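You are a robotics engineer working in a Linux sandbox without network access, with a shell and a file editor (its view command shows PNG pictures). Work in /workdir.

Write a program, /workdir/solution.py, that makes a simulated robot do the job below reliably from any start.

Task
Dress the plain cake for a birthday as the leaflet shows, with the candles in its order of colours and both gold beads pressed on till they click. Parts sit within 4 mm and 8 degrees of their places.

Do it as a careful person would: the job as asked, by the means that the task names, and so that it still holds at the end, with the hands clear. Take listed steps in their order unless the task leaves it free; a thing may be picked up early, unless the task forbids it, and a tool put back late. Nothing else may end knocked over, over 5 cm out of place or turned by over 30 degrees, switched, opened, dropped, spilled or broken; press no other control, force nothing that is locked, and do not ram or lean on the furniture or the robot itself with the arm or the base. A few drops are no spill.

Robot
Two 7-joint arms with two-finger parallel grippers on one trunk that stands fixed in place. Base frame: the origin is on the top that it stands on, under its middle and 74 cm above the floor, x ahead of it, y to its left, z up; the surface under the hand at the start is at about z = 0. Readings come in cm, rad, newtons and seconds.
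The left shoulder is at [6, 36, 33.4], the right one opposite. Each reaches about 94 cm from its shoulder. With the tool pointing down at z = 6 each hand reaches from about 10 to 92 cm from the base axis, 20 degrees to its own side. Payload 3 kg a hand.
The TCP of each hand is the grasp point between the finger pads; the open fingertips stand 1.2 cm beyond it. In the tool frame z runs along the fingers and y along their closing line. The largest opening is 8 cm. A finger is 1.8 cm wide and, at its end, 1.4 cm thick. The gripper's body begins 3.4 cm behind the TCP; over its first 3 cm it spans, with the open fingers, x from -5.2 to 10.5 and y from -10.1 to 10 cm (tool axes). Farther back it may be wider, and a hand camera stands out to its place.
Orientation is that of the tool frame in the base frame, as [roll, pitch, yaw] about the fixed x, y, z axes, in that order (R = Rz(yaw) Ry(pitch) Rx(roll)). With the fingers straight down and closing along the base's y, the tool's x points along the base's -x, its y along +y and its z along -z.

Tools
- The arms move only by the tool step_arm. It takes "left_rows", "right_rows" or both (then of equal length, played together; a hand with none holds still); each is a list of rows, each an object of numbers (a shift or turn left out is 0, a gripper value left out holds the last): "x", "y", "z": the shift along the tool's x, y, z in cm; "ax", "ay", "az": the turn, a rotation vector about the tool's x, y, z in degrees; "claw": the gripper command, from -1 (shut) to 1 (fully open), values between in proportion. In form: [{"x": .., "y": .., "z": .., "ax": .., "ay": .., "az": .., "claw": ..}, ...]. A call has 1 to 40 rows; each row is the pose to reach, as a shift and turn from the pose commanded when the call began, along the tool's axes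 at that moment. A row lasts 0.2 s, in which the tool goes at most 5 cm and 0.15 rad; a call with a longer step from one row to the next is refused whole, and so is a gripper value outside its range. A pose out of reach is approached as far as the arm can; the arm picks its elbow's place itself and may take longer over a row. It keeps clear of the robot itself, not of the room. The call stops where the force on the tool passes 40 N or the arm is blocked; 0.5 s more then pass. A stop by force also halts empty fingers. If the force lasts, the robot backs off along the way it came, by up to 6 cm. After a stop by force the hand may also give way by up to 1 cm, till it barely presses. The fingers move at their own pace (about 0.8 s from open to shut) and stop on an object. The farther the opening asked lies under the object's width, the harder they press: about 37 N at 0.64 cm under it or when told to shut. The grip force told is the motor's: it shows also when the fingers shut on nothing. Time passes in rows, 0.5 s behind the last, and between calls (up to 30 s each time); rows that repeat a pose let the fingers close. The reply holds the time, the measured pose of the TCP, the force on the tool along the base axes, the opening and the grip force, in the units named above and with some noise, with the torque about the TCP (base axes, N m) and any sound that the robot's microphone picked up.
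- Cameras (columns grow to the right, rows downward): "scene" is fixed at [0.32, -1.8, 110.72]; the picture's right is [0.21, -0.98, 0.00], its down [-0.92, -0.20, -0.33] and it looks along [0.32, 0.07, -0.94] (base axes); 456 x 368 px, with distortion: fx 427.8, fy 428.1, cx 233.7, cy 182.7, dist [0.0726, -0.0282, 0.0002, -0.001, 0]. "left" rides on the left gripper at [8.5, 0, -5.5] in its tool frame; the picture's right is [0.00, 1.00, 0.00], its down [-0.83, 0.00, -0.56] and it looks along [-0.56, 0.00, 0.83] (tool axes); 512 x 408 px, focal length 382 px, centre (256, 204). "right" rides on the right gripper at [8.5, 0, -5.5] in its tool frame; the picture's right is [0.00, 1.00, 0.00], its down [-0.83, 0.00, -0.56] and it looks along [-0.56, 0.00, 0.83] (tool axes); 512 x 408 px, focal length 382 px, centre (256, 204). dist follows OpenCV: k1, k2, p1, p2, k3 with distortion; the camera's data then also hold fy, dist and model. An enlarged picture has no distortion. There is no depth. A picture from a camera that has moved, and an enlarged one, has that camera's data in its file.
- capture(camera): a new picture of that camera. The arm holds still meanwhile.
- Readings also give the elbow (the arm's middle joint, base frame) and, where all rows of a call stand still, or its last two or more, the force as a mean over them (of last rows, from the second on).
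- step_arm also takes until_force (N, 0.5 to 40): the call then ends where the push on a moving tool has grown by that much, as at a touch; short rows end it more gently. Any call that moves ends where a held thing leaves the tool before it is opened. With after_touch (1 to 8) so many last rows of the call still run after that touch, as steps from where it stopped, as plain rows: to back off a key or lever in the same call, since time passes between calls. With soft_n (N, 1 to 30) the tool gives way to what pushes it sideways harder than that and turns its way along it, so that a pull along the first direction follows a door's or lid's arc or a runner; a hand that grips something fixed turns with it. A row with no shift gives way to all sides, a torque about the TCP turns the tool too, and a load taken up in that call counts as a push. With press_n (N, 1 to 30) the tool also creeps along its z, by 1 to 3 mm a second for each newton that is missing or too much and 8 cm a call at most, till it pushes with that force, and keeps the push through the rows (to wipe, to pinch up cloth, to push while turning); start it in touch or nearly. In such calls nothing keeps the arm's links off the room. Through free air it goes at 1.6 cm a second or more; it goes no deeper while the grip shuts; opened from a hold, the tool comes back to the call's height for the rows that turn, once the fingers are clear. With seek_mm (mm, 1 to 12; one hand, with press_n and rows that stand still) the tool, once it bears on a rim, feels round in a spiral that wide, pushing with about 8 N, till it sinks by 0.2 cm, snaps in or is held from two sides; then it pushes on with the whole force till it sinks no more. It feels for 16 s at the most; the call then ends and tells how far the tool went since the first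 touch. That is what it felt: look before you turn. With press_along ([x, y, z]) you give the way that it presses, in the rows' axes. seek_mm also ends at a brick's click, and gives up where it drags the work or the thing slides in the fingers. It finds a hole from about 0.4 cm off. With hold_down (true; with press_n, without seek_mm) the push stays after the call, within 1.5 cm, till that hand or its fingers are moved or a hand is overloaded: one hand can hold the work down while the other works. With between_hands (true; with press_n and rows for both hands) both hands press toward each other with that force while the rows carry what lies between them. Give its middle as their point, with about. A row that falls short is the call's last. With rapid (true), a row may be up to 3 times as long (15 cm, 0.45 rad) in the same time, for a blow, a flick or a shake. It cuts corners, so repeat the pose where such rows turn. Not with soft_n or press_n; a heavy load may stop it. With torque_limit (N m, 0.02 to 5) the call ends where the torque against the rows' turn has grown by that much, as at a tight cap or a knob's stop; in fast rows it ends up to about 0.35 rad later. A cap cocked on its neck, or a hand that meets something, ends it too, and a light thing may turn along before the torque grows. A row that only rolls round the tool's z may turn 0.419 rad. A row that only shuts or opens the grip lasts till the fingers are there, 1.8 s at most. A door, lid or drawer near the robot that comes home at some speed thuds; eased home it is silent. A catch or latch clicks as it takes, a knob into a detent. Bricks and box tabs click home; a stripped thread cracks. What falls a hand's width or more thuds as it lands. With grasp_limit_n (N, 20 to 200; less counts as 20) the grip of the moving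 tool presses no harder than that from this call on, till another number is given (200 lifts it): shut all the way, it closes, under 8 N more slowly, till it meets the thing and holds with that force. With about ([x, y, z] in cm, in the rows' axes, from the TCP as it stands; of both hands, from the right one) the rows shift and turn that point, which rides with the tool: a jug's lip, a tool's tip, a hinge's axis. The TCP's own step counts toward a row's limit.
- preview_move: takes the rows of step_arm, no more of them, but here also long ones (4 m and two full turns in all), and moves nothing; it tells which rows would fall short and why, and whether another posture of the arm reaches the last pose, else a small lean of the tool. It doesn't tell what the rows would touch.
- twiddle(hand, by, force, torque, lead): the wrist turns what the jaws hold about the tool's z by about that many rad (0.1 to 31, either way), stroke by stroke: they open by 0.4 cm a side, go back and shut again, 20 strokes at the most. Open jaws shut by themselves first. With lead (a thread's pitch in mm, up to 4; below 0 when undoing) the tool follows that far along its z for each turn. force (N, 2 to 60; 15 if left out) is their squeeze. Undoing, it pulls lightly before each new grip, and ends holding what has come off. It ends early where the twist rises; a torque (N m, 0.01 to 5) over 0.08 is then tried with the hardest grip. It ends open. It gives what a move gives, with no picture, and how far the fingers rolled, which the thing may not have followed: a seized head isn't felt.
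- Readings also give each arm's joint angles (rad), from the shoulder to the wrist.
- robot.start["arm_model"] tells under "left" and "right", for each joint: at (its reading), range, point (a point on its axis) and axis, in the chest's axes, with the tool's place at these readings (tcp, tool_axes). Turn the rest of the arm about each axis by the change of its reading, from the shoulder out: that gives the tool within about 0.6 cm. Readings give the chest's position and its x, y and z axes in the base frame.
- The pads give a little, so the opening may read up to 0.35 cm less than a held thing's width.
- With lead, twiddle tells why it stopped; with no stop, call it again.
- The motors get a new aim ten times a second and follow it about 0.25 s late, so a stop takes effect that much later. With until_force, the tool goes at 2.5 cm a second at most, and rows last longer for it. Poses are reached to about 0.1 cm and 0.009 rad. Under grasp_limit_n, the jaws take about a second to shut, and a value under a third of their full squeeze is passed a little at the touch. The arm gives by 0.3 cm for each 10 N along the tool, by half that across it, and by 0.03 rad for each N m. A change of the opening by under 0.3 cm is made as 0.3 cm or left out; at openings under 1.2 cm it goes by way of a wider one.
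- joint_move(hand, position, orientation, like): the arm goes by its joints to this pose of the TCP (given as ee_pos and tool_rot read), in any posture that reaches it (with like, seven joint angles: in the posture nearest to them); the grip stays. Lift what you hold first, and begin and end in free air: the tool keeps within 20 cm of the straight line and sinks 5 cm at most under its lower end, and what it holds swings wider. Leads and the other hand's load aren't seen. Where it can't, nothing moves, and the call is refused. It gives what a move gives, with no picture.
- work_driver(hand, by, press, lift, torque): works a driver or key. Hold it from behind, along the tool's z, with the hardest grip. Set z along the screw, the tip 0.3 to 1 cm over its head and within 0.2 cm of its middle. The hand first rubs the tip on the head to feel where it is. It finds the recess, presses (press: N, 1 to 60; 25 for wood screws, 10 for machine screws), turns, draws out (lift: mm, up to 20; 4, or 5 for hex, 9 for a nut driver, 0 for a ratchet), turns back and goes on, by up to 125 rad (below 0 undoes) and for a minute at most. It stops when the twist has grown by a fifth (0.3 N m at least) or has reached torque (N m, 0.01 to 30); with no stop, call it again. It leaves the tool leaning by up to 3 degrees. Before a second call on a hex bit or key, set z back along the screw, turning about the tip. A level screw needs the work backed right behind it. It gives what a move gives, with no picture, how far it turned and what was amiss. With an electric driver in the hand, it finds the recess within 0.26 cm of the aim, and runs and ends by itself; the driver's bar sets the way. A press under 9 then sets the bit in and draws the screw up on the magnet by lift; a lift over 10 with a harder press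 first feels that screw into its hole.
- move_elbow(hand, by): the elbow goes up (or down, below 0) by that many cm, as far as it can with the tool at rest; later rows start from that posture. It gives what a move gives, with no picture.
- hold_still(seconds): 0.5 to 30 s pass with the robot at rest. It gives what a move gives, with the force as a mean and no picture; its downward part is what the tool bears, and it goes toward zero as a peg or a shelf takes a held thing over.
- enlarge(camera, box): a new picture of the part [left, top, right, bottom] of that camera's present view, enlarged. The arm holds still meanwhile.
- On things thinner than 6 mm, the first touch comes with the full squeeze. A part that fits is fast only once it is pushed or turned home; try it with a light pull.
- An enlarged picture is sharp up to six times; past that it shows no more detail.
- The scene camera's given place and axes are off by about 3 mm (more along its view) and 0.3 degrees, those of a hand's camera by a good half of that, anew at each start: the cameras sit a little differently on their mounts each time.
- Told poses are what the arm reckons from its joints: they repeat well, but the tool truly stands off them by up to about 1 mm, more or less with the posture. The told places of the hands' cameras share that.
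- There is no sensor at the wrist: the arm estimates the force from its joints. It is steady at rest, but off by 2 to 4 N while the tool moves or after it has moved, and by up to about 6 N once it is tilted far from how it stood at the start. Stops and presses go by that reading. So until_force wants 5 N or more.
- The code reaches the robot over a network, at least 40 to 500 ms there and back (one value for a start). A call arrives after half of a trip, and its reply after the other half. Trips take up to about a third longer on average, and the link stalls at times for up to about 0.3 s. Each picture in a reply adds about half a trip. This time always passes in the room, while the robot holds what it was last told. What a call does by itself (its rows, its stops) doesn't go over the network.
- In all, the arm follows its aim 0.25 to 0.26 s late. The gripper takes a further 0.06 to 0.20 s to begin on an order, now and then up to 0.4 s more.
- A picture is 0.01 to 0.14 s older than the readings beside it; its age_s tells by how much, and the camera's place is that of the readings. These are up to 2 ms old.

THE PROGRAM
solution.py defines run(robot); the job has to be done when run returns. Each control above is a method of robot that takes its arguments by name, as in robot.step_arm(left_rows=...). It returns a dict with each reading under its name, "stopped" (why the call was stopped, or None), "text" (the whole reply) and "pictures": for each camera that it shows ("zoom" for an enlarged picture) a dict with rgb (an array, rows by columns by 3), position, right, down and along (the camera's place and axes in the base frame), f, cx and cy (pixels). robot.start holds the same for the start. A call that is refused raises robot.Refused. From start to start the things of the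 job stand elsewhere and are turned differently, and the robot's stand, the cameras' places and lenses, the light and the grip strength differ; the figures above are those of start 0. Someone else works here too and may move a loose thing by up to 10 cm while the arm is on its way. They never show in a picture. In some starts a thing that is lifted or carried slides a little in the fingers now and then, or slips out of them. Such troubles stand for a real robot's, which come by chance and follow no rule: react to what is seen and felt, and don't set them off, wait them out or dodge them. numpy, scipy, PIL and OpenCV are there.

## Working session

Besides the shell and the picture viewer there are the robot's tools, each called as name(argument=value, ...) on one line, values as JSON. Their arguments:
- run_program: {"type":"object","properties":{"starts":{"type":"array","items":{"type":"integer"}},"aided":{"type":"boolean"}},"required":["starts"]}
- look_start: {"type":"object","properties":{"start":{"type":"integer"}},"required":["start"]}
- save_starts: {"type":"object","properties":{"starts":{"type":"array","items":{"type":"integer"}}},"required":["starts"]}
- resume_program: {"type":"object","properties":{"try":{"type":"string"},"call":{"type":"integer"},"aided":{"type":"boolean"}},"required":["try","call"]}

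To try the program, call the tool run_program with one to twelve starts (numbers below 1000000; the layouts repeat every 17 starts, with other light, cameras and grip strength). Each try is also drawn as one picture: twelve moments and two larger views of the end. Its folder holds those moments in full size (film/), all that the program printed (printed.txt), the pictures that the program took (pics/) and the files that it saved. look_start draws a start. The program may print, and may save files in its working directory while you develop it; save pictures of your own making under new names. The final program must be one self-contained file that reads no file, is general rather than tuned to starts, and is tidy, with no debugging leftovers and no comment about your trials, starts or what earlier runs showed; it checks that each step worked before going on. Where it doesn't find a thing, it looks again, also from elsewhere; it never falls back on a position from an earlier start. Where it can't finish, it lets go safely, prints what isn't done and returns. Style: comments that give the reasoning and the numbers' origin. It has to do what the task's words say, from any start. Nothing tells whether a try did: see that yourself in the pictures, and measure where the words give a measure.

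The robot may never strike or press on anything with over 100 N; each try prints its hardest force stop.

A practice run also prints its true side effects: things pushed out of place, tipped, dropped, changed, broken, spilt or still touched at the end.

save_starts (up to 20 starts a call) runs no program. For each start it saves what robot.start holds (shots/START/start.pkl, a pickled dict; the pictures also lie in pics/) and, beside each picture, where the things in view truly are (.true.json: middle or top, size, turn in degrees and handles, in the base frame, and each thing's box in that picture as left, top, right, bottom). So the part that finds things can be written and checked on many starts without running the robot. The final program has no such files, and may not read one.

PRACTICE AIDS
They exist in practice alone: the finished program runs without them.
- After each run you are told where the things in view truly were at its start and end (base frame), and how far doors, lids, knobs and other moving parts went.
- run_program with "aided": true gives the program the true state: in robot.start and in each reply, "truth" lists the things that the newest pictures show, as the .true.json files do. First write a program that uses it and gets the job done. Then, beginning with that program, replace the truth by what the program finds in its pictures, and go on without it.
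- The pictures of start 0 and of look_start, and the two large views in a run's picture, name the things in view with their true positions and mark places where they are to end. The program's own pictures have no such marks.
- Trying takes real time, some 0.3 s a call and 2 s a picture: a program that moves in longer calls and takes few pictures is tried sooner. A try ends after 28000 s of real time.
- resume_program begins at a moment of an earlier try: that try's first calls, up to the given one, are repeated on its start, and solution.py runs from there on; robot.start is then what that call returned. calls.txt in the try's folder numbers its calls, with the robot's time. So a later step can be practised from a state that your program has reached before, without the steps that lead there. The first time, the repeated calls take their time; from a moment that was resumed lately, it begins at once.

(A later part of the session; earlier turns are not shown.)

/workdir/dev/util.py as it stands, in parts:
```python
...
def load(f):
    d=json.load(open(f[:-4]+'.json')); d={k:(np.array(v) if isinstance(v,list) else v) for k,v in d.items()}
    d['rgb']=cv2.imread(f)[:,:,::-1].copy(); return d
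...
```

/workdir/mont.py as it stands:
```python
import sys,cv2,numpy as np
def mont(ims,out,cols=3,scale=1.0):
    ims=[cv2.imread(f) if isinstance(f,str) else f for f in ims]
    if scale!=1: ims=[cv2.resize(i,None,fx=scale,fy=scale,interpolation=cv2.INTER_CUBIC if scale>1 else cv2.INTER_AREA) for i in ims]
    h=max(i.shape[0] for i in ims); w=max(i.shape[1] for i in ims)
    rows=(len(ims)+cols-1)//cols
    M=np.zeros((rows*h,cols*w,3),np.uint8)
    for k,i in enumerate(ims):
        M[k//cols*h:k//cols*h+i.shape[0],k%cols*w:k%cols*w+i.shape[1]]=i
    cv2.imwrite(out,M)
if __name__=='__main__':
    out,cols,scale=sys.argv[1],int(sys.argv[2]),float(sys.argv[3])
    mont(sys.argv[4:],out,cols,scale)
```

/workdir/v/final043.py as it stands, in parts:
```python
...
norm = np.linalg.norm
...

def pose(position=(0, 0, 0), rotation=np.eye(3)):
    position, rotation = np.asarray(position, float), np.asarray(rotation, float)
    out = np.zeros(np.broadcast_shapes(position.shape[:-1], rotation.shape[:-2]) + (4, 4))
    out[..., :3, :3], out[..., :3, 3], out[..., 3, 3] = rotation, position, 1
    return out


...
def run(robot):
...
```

View /workdir/v/end043c.png

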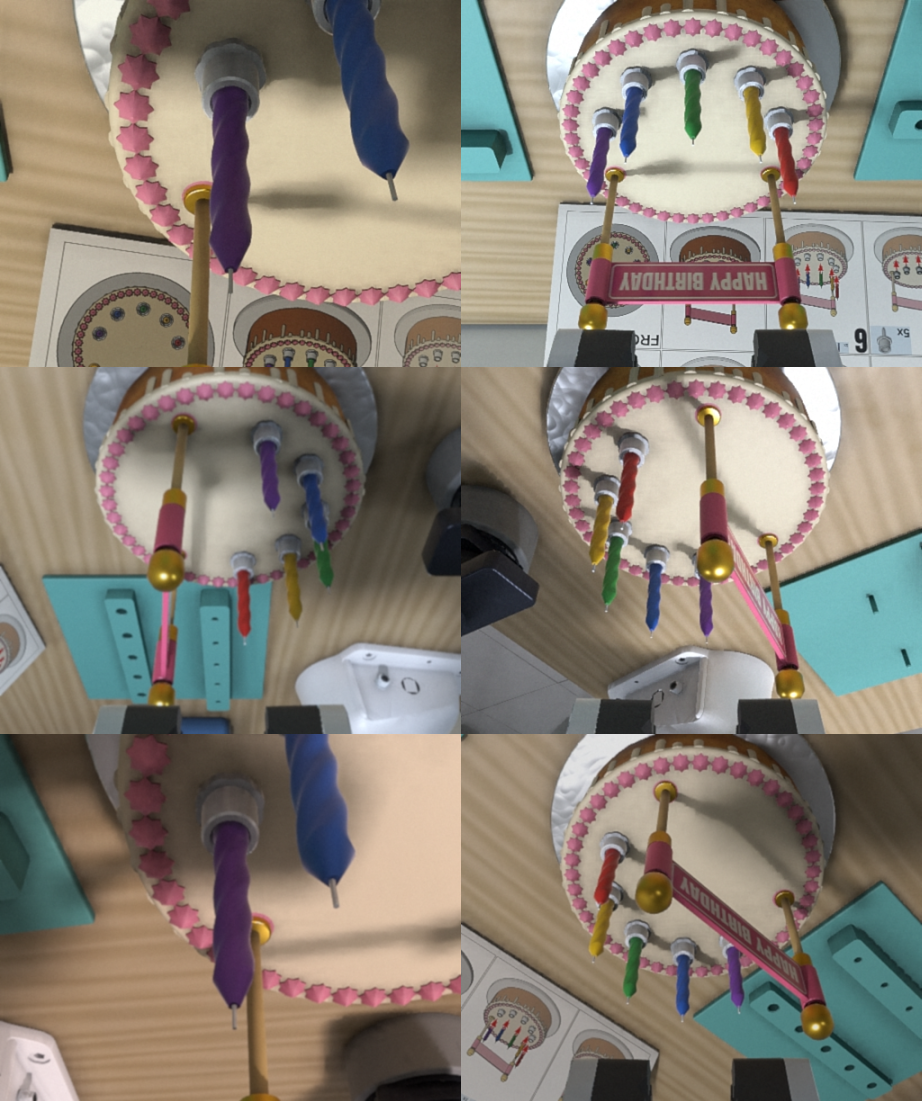

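```bash
cd /workdir && python3 - <<'E'
import glob,os,subprocess,json
import numpy as np
best=[]
for p in sorted(glob.glob('runs/043_start242/pics/*.json')):
    j=json.load(open(p)); n=int(os.path.basename(p).split('_')[0])
    if n<300: continue
    try: pos,r,d,a=[np.array(j[k]) for k in ('position','right','down','along')]
    except KeyError: print(j.keys()); break
    v=np.array([25.5,-2.4,17.5])-pos
    u=j['f']*v@r/(v@a)+j['cx']; w=j['f']*v@d/(v@a)+j['cy']
    if v@a>0 and 60<u<450 and 30<w<370: best.append((abs(v[0])/np.linalg.norm(v),p))
best.sort(reverse=True); print(best[:6])
subprocess.run(['python3','mont.py','v/end043d.png','3','0.9']+[p.replace('.json','.png') for _,p in best[:3]])
g=lambda s,ns:[glob.glob(f'runs/043_start{s}/pics/{n}_*.png')[0] for n in ns]
subprocess.run(['python3','mont.py','v/r238.png','6','0.5']+g(238,[478,481,484,487,491,495,499,503,505,512,516,519,526,528,539,543,546,547,550,553,558,560,572,573]))
subprocess.run(['python3','mont.py','v/r245.png','6','0.5']+g(245,[161,164,170,171,175,180,184,188,193,199,200,203,207,211,213,227,228,231]))
E
```

```text
[(np.float64(0.9380581880141113), 'runs/043_start242/pics/851_left.json'), (np.float64(0.28458822574280446), 'runs/043_start242/pics/872_zoom.json'), (np.float64(0.11835714703824649), 'runs/043_start242/pics/865_zoom.json'), (np.float64(0.11778465658854793), 'runs/043_start242/pics/878_zoom.json')]
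```

View /workdir/v/end043d.png

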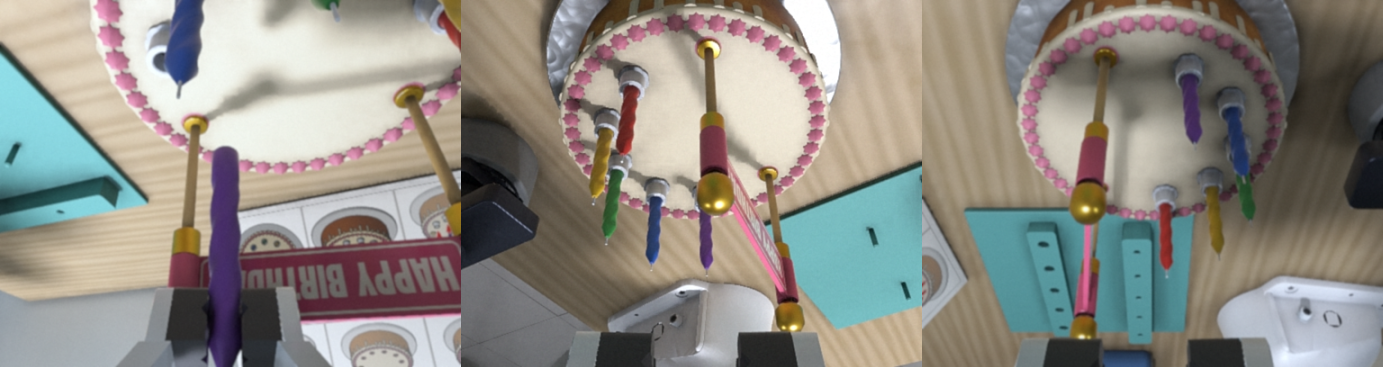

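View /workdir/v/r238.png

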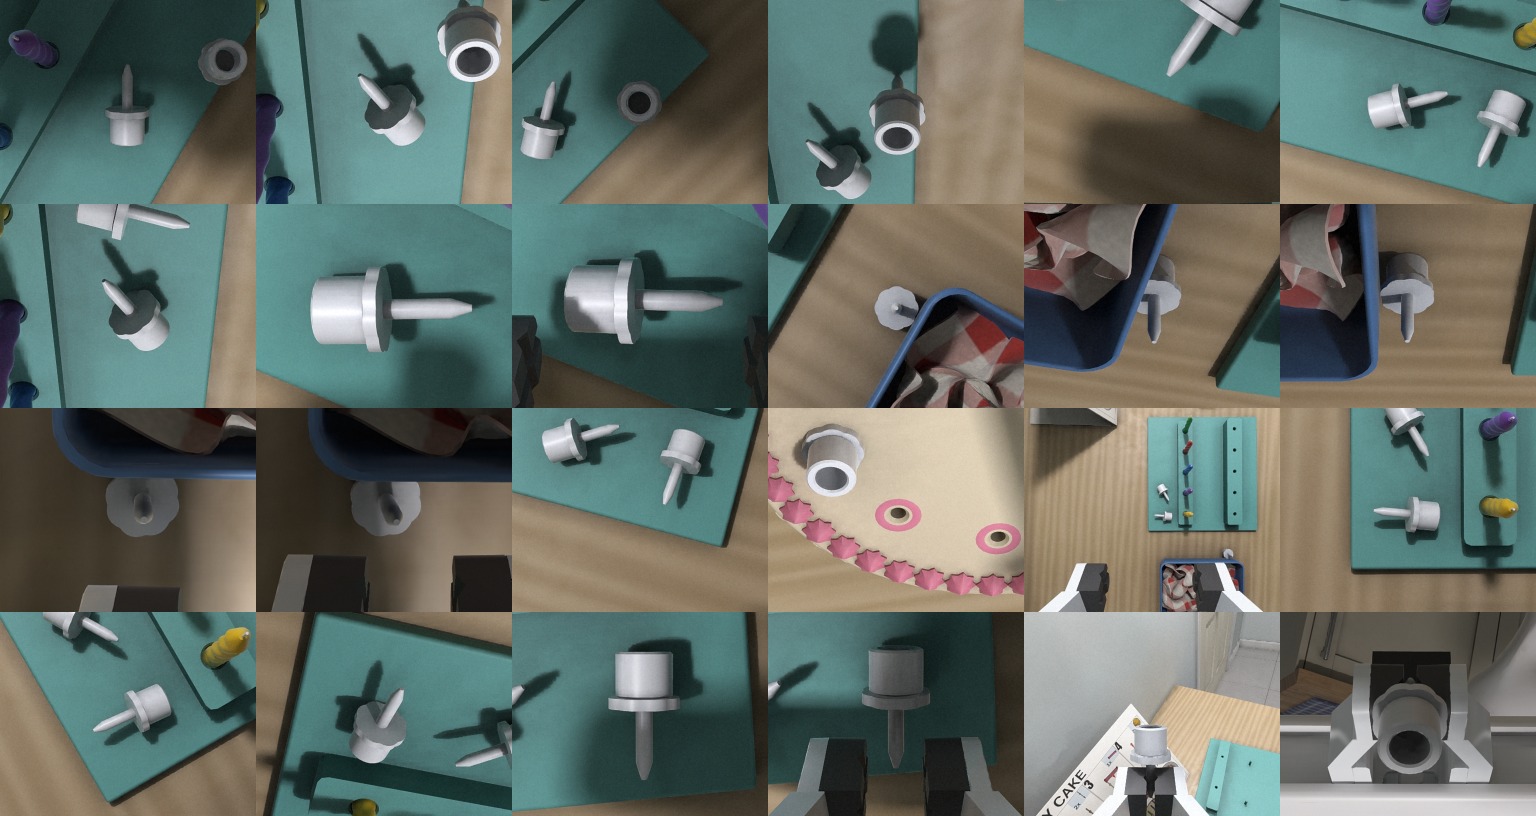

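View /workdir/v/r245.png

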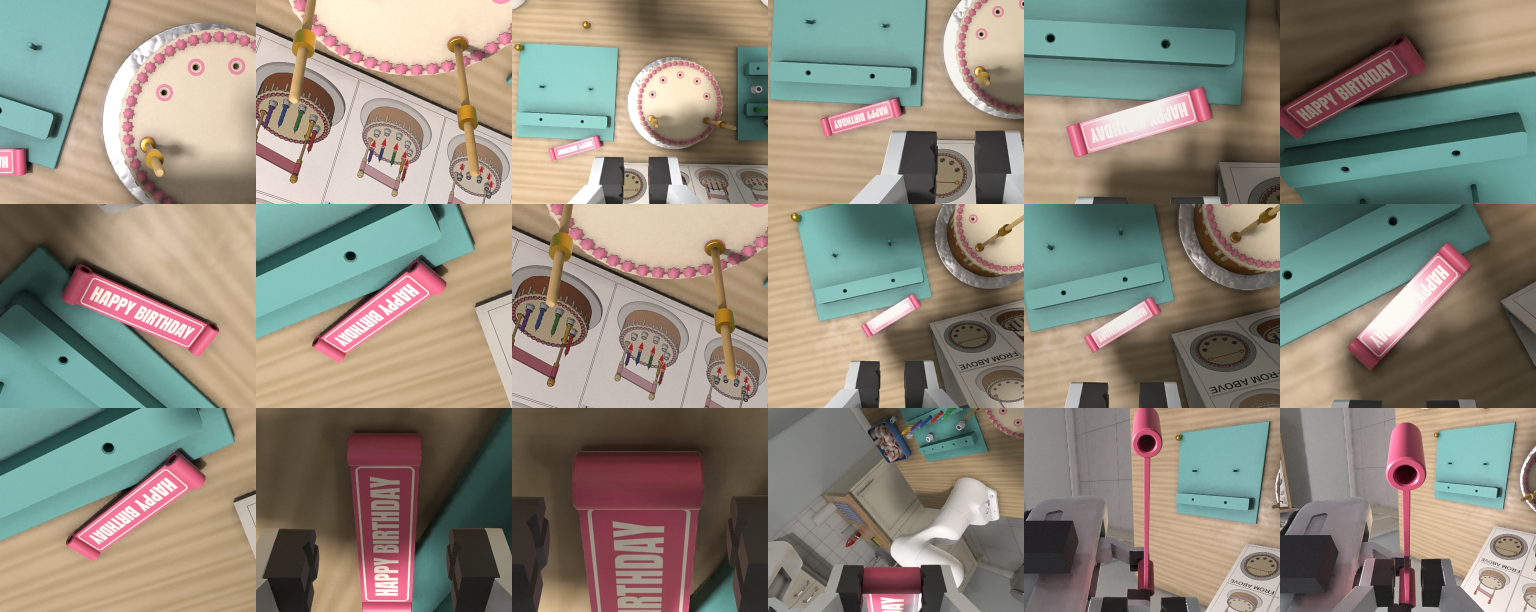

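```bash
cd /workdir && cmp solution.py runs/043_start247/solution.py && cmp solution.py v/final043.py && echo identical; grep -c -E "hooks|pickle|log\.txt" solution.py; grep -l -i "slipped\|lost hold" runs/043_*/printed.txt | wc -l; for d in runs/043_*; do echo -n "$(( $(wc -l < $d/printed.txt) - 1 )) "; done; echo
```

```text
identical
0
0
1 5 5 1 1 0 5 8 3 2 1 2 
```

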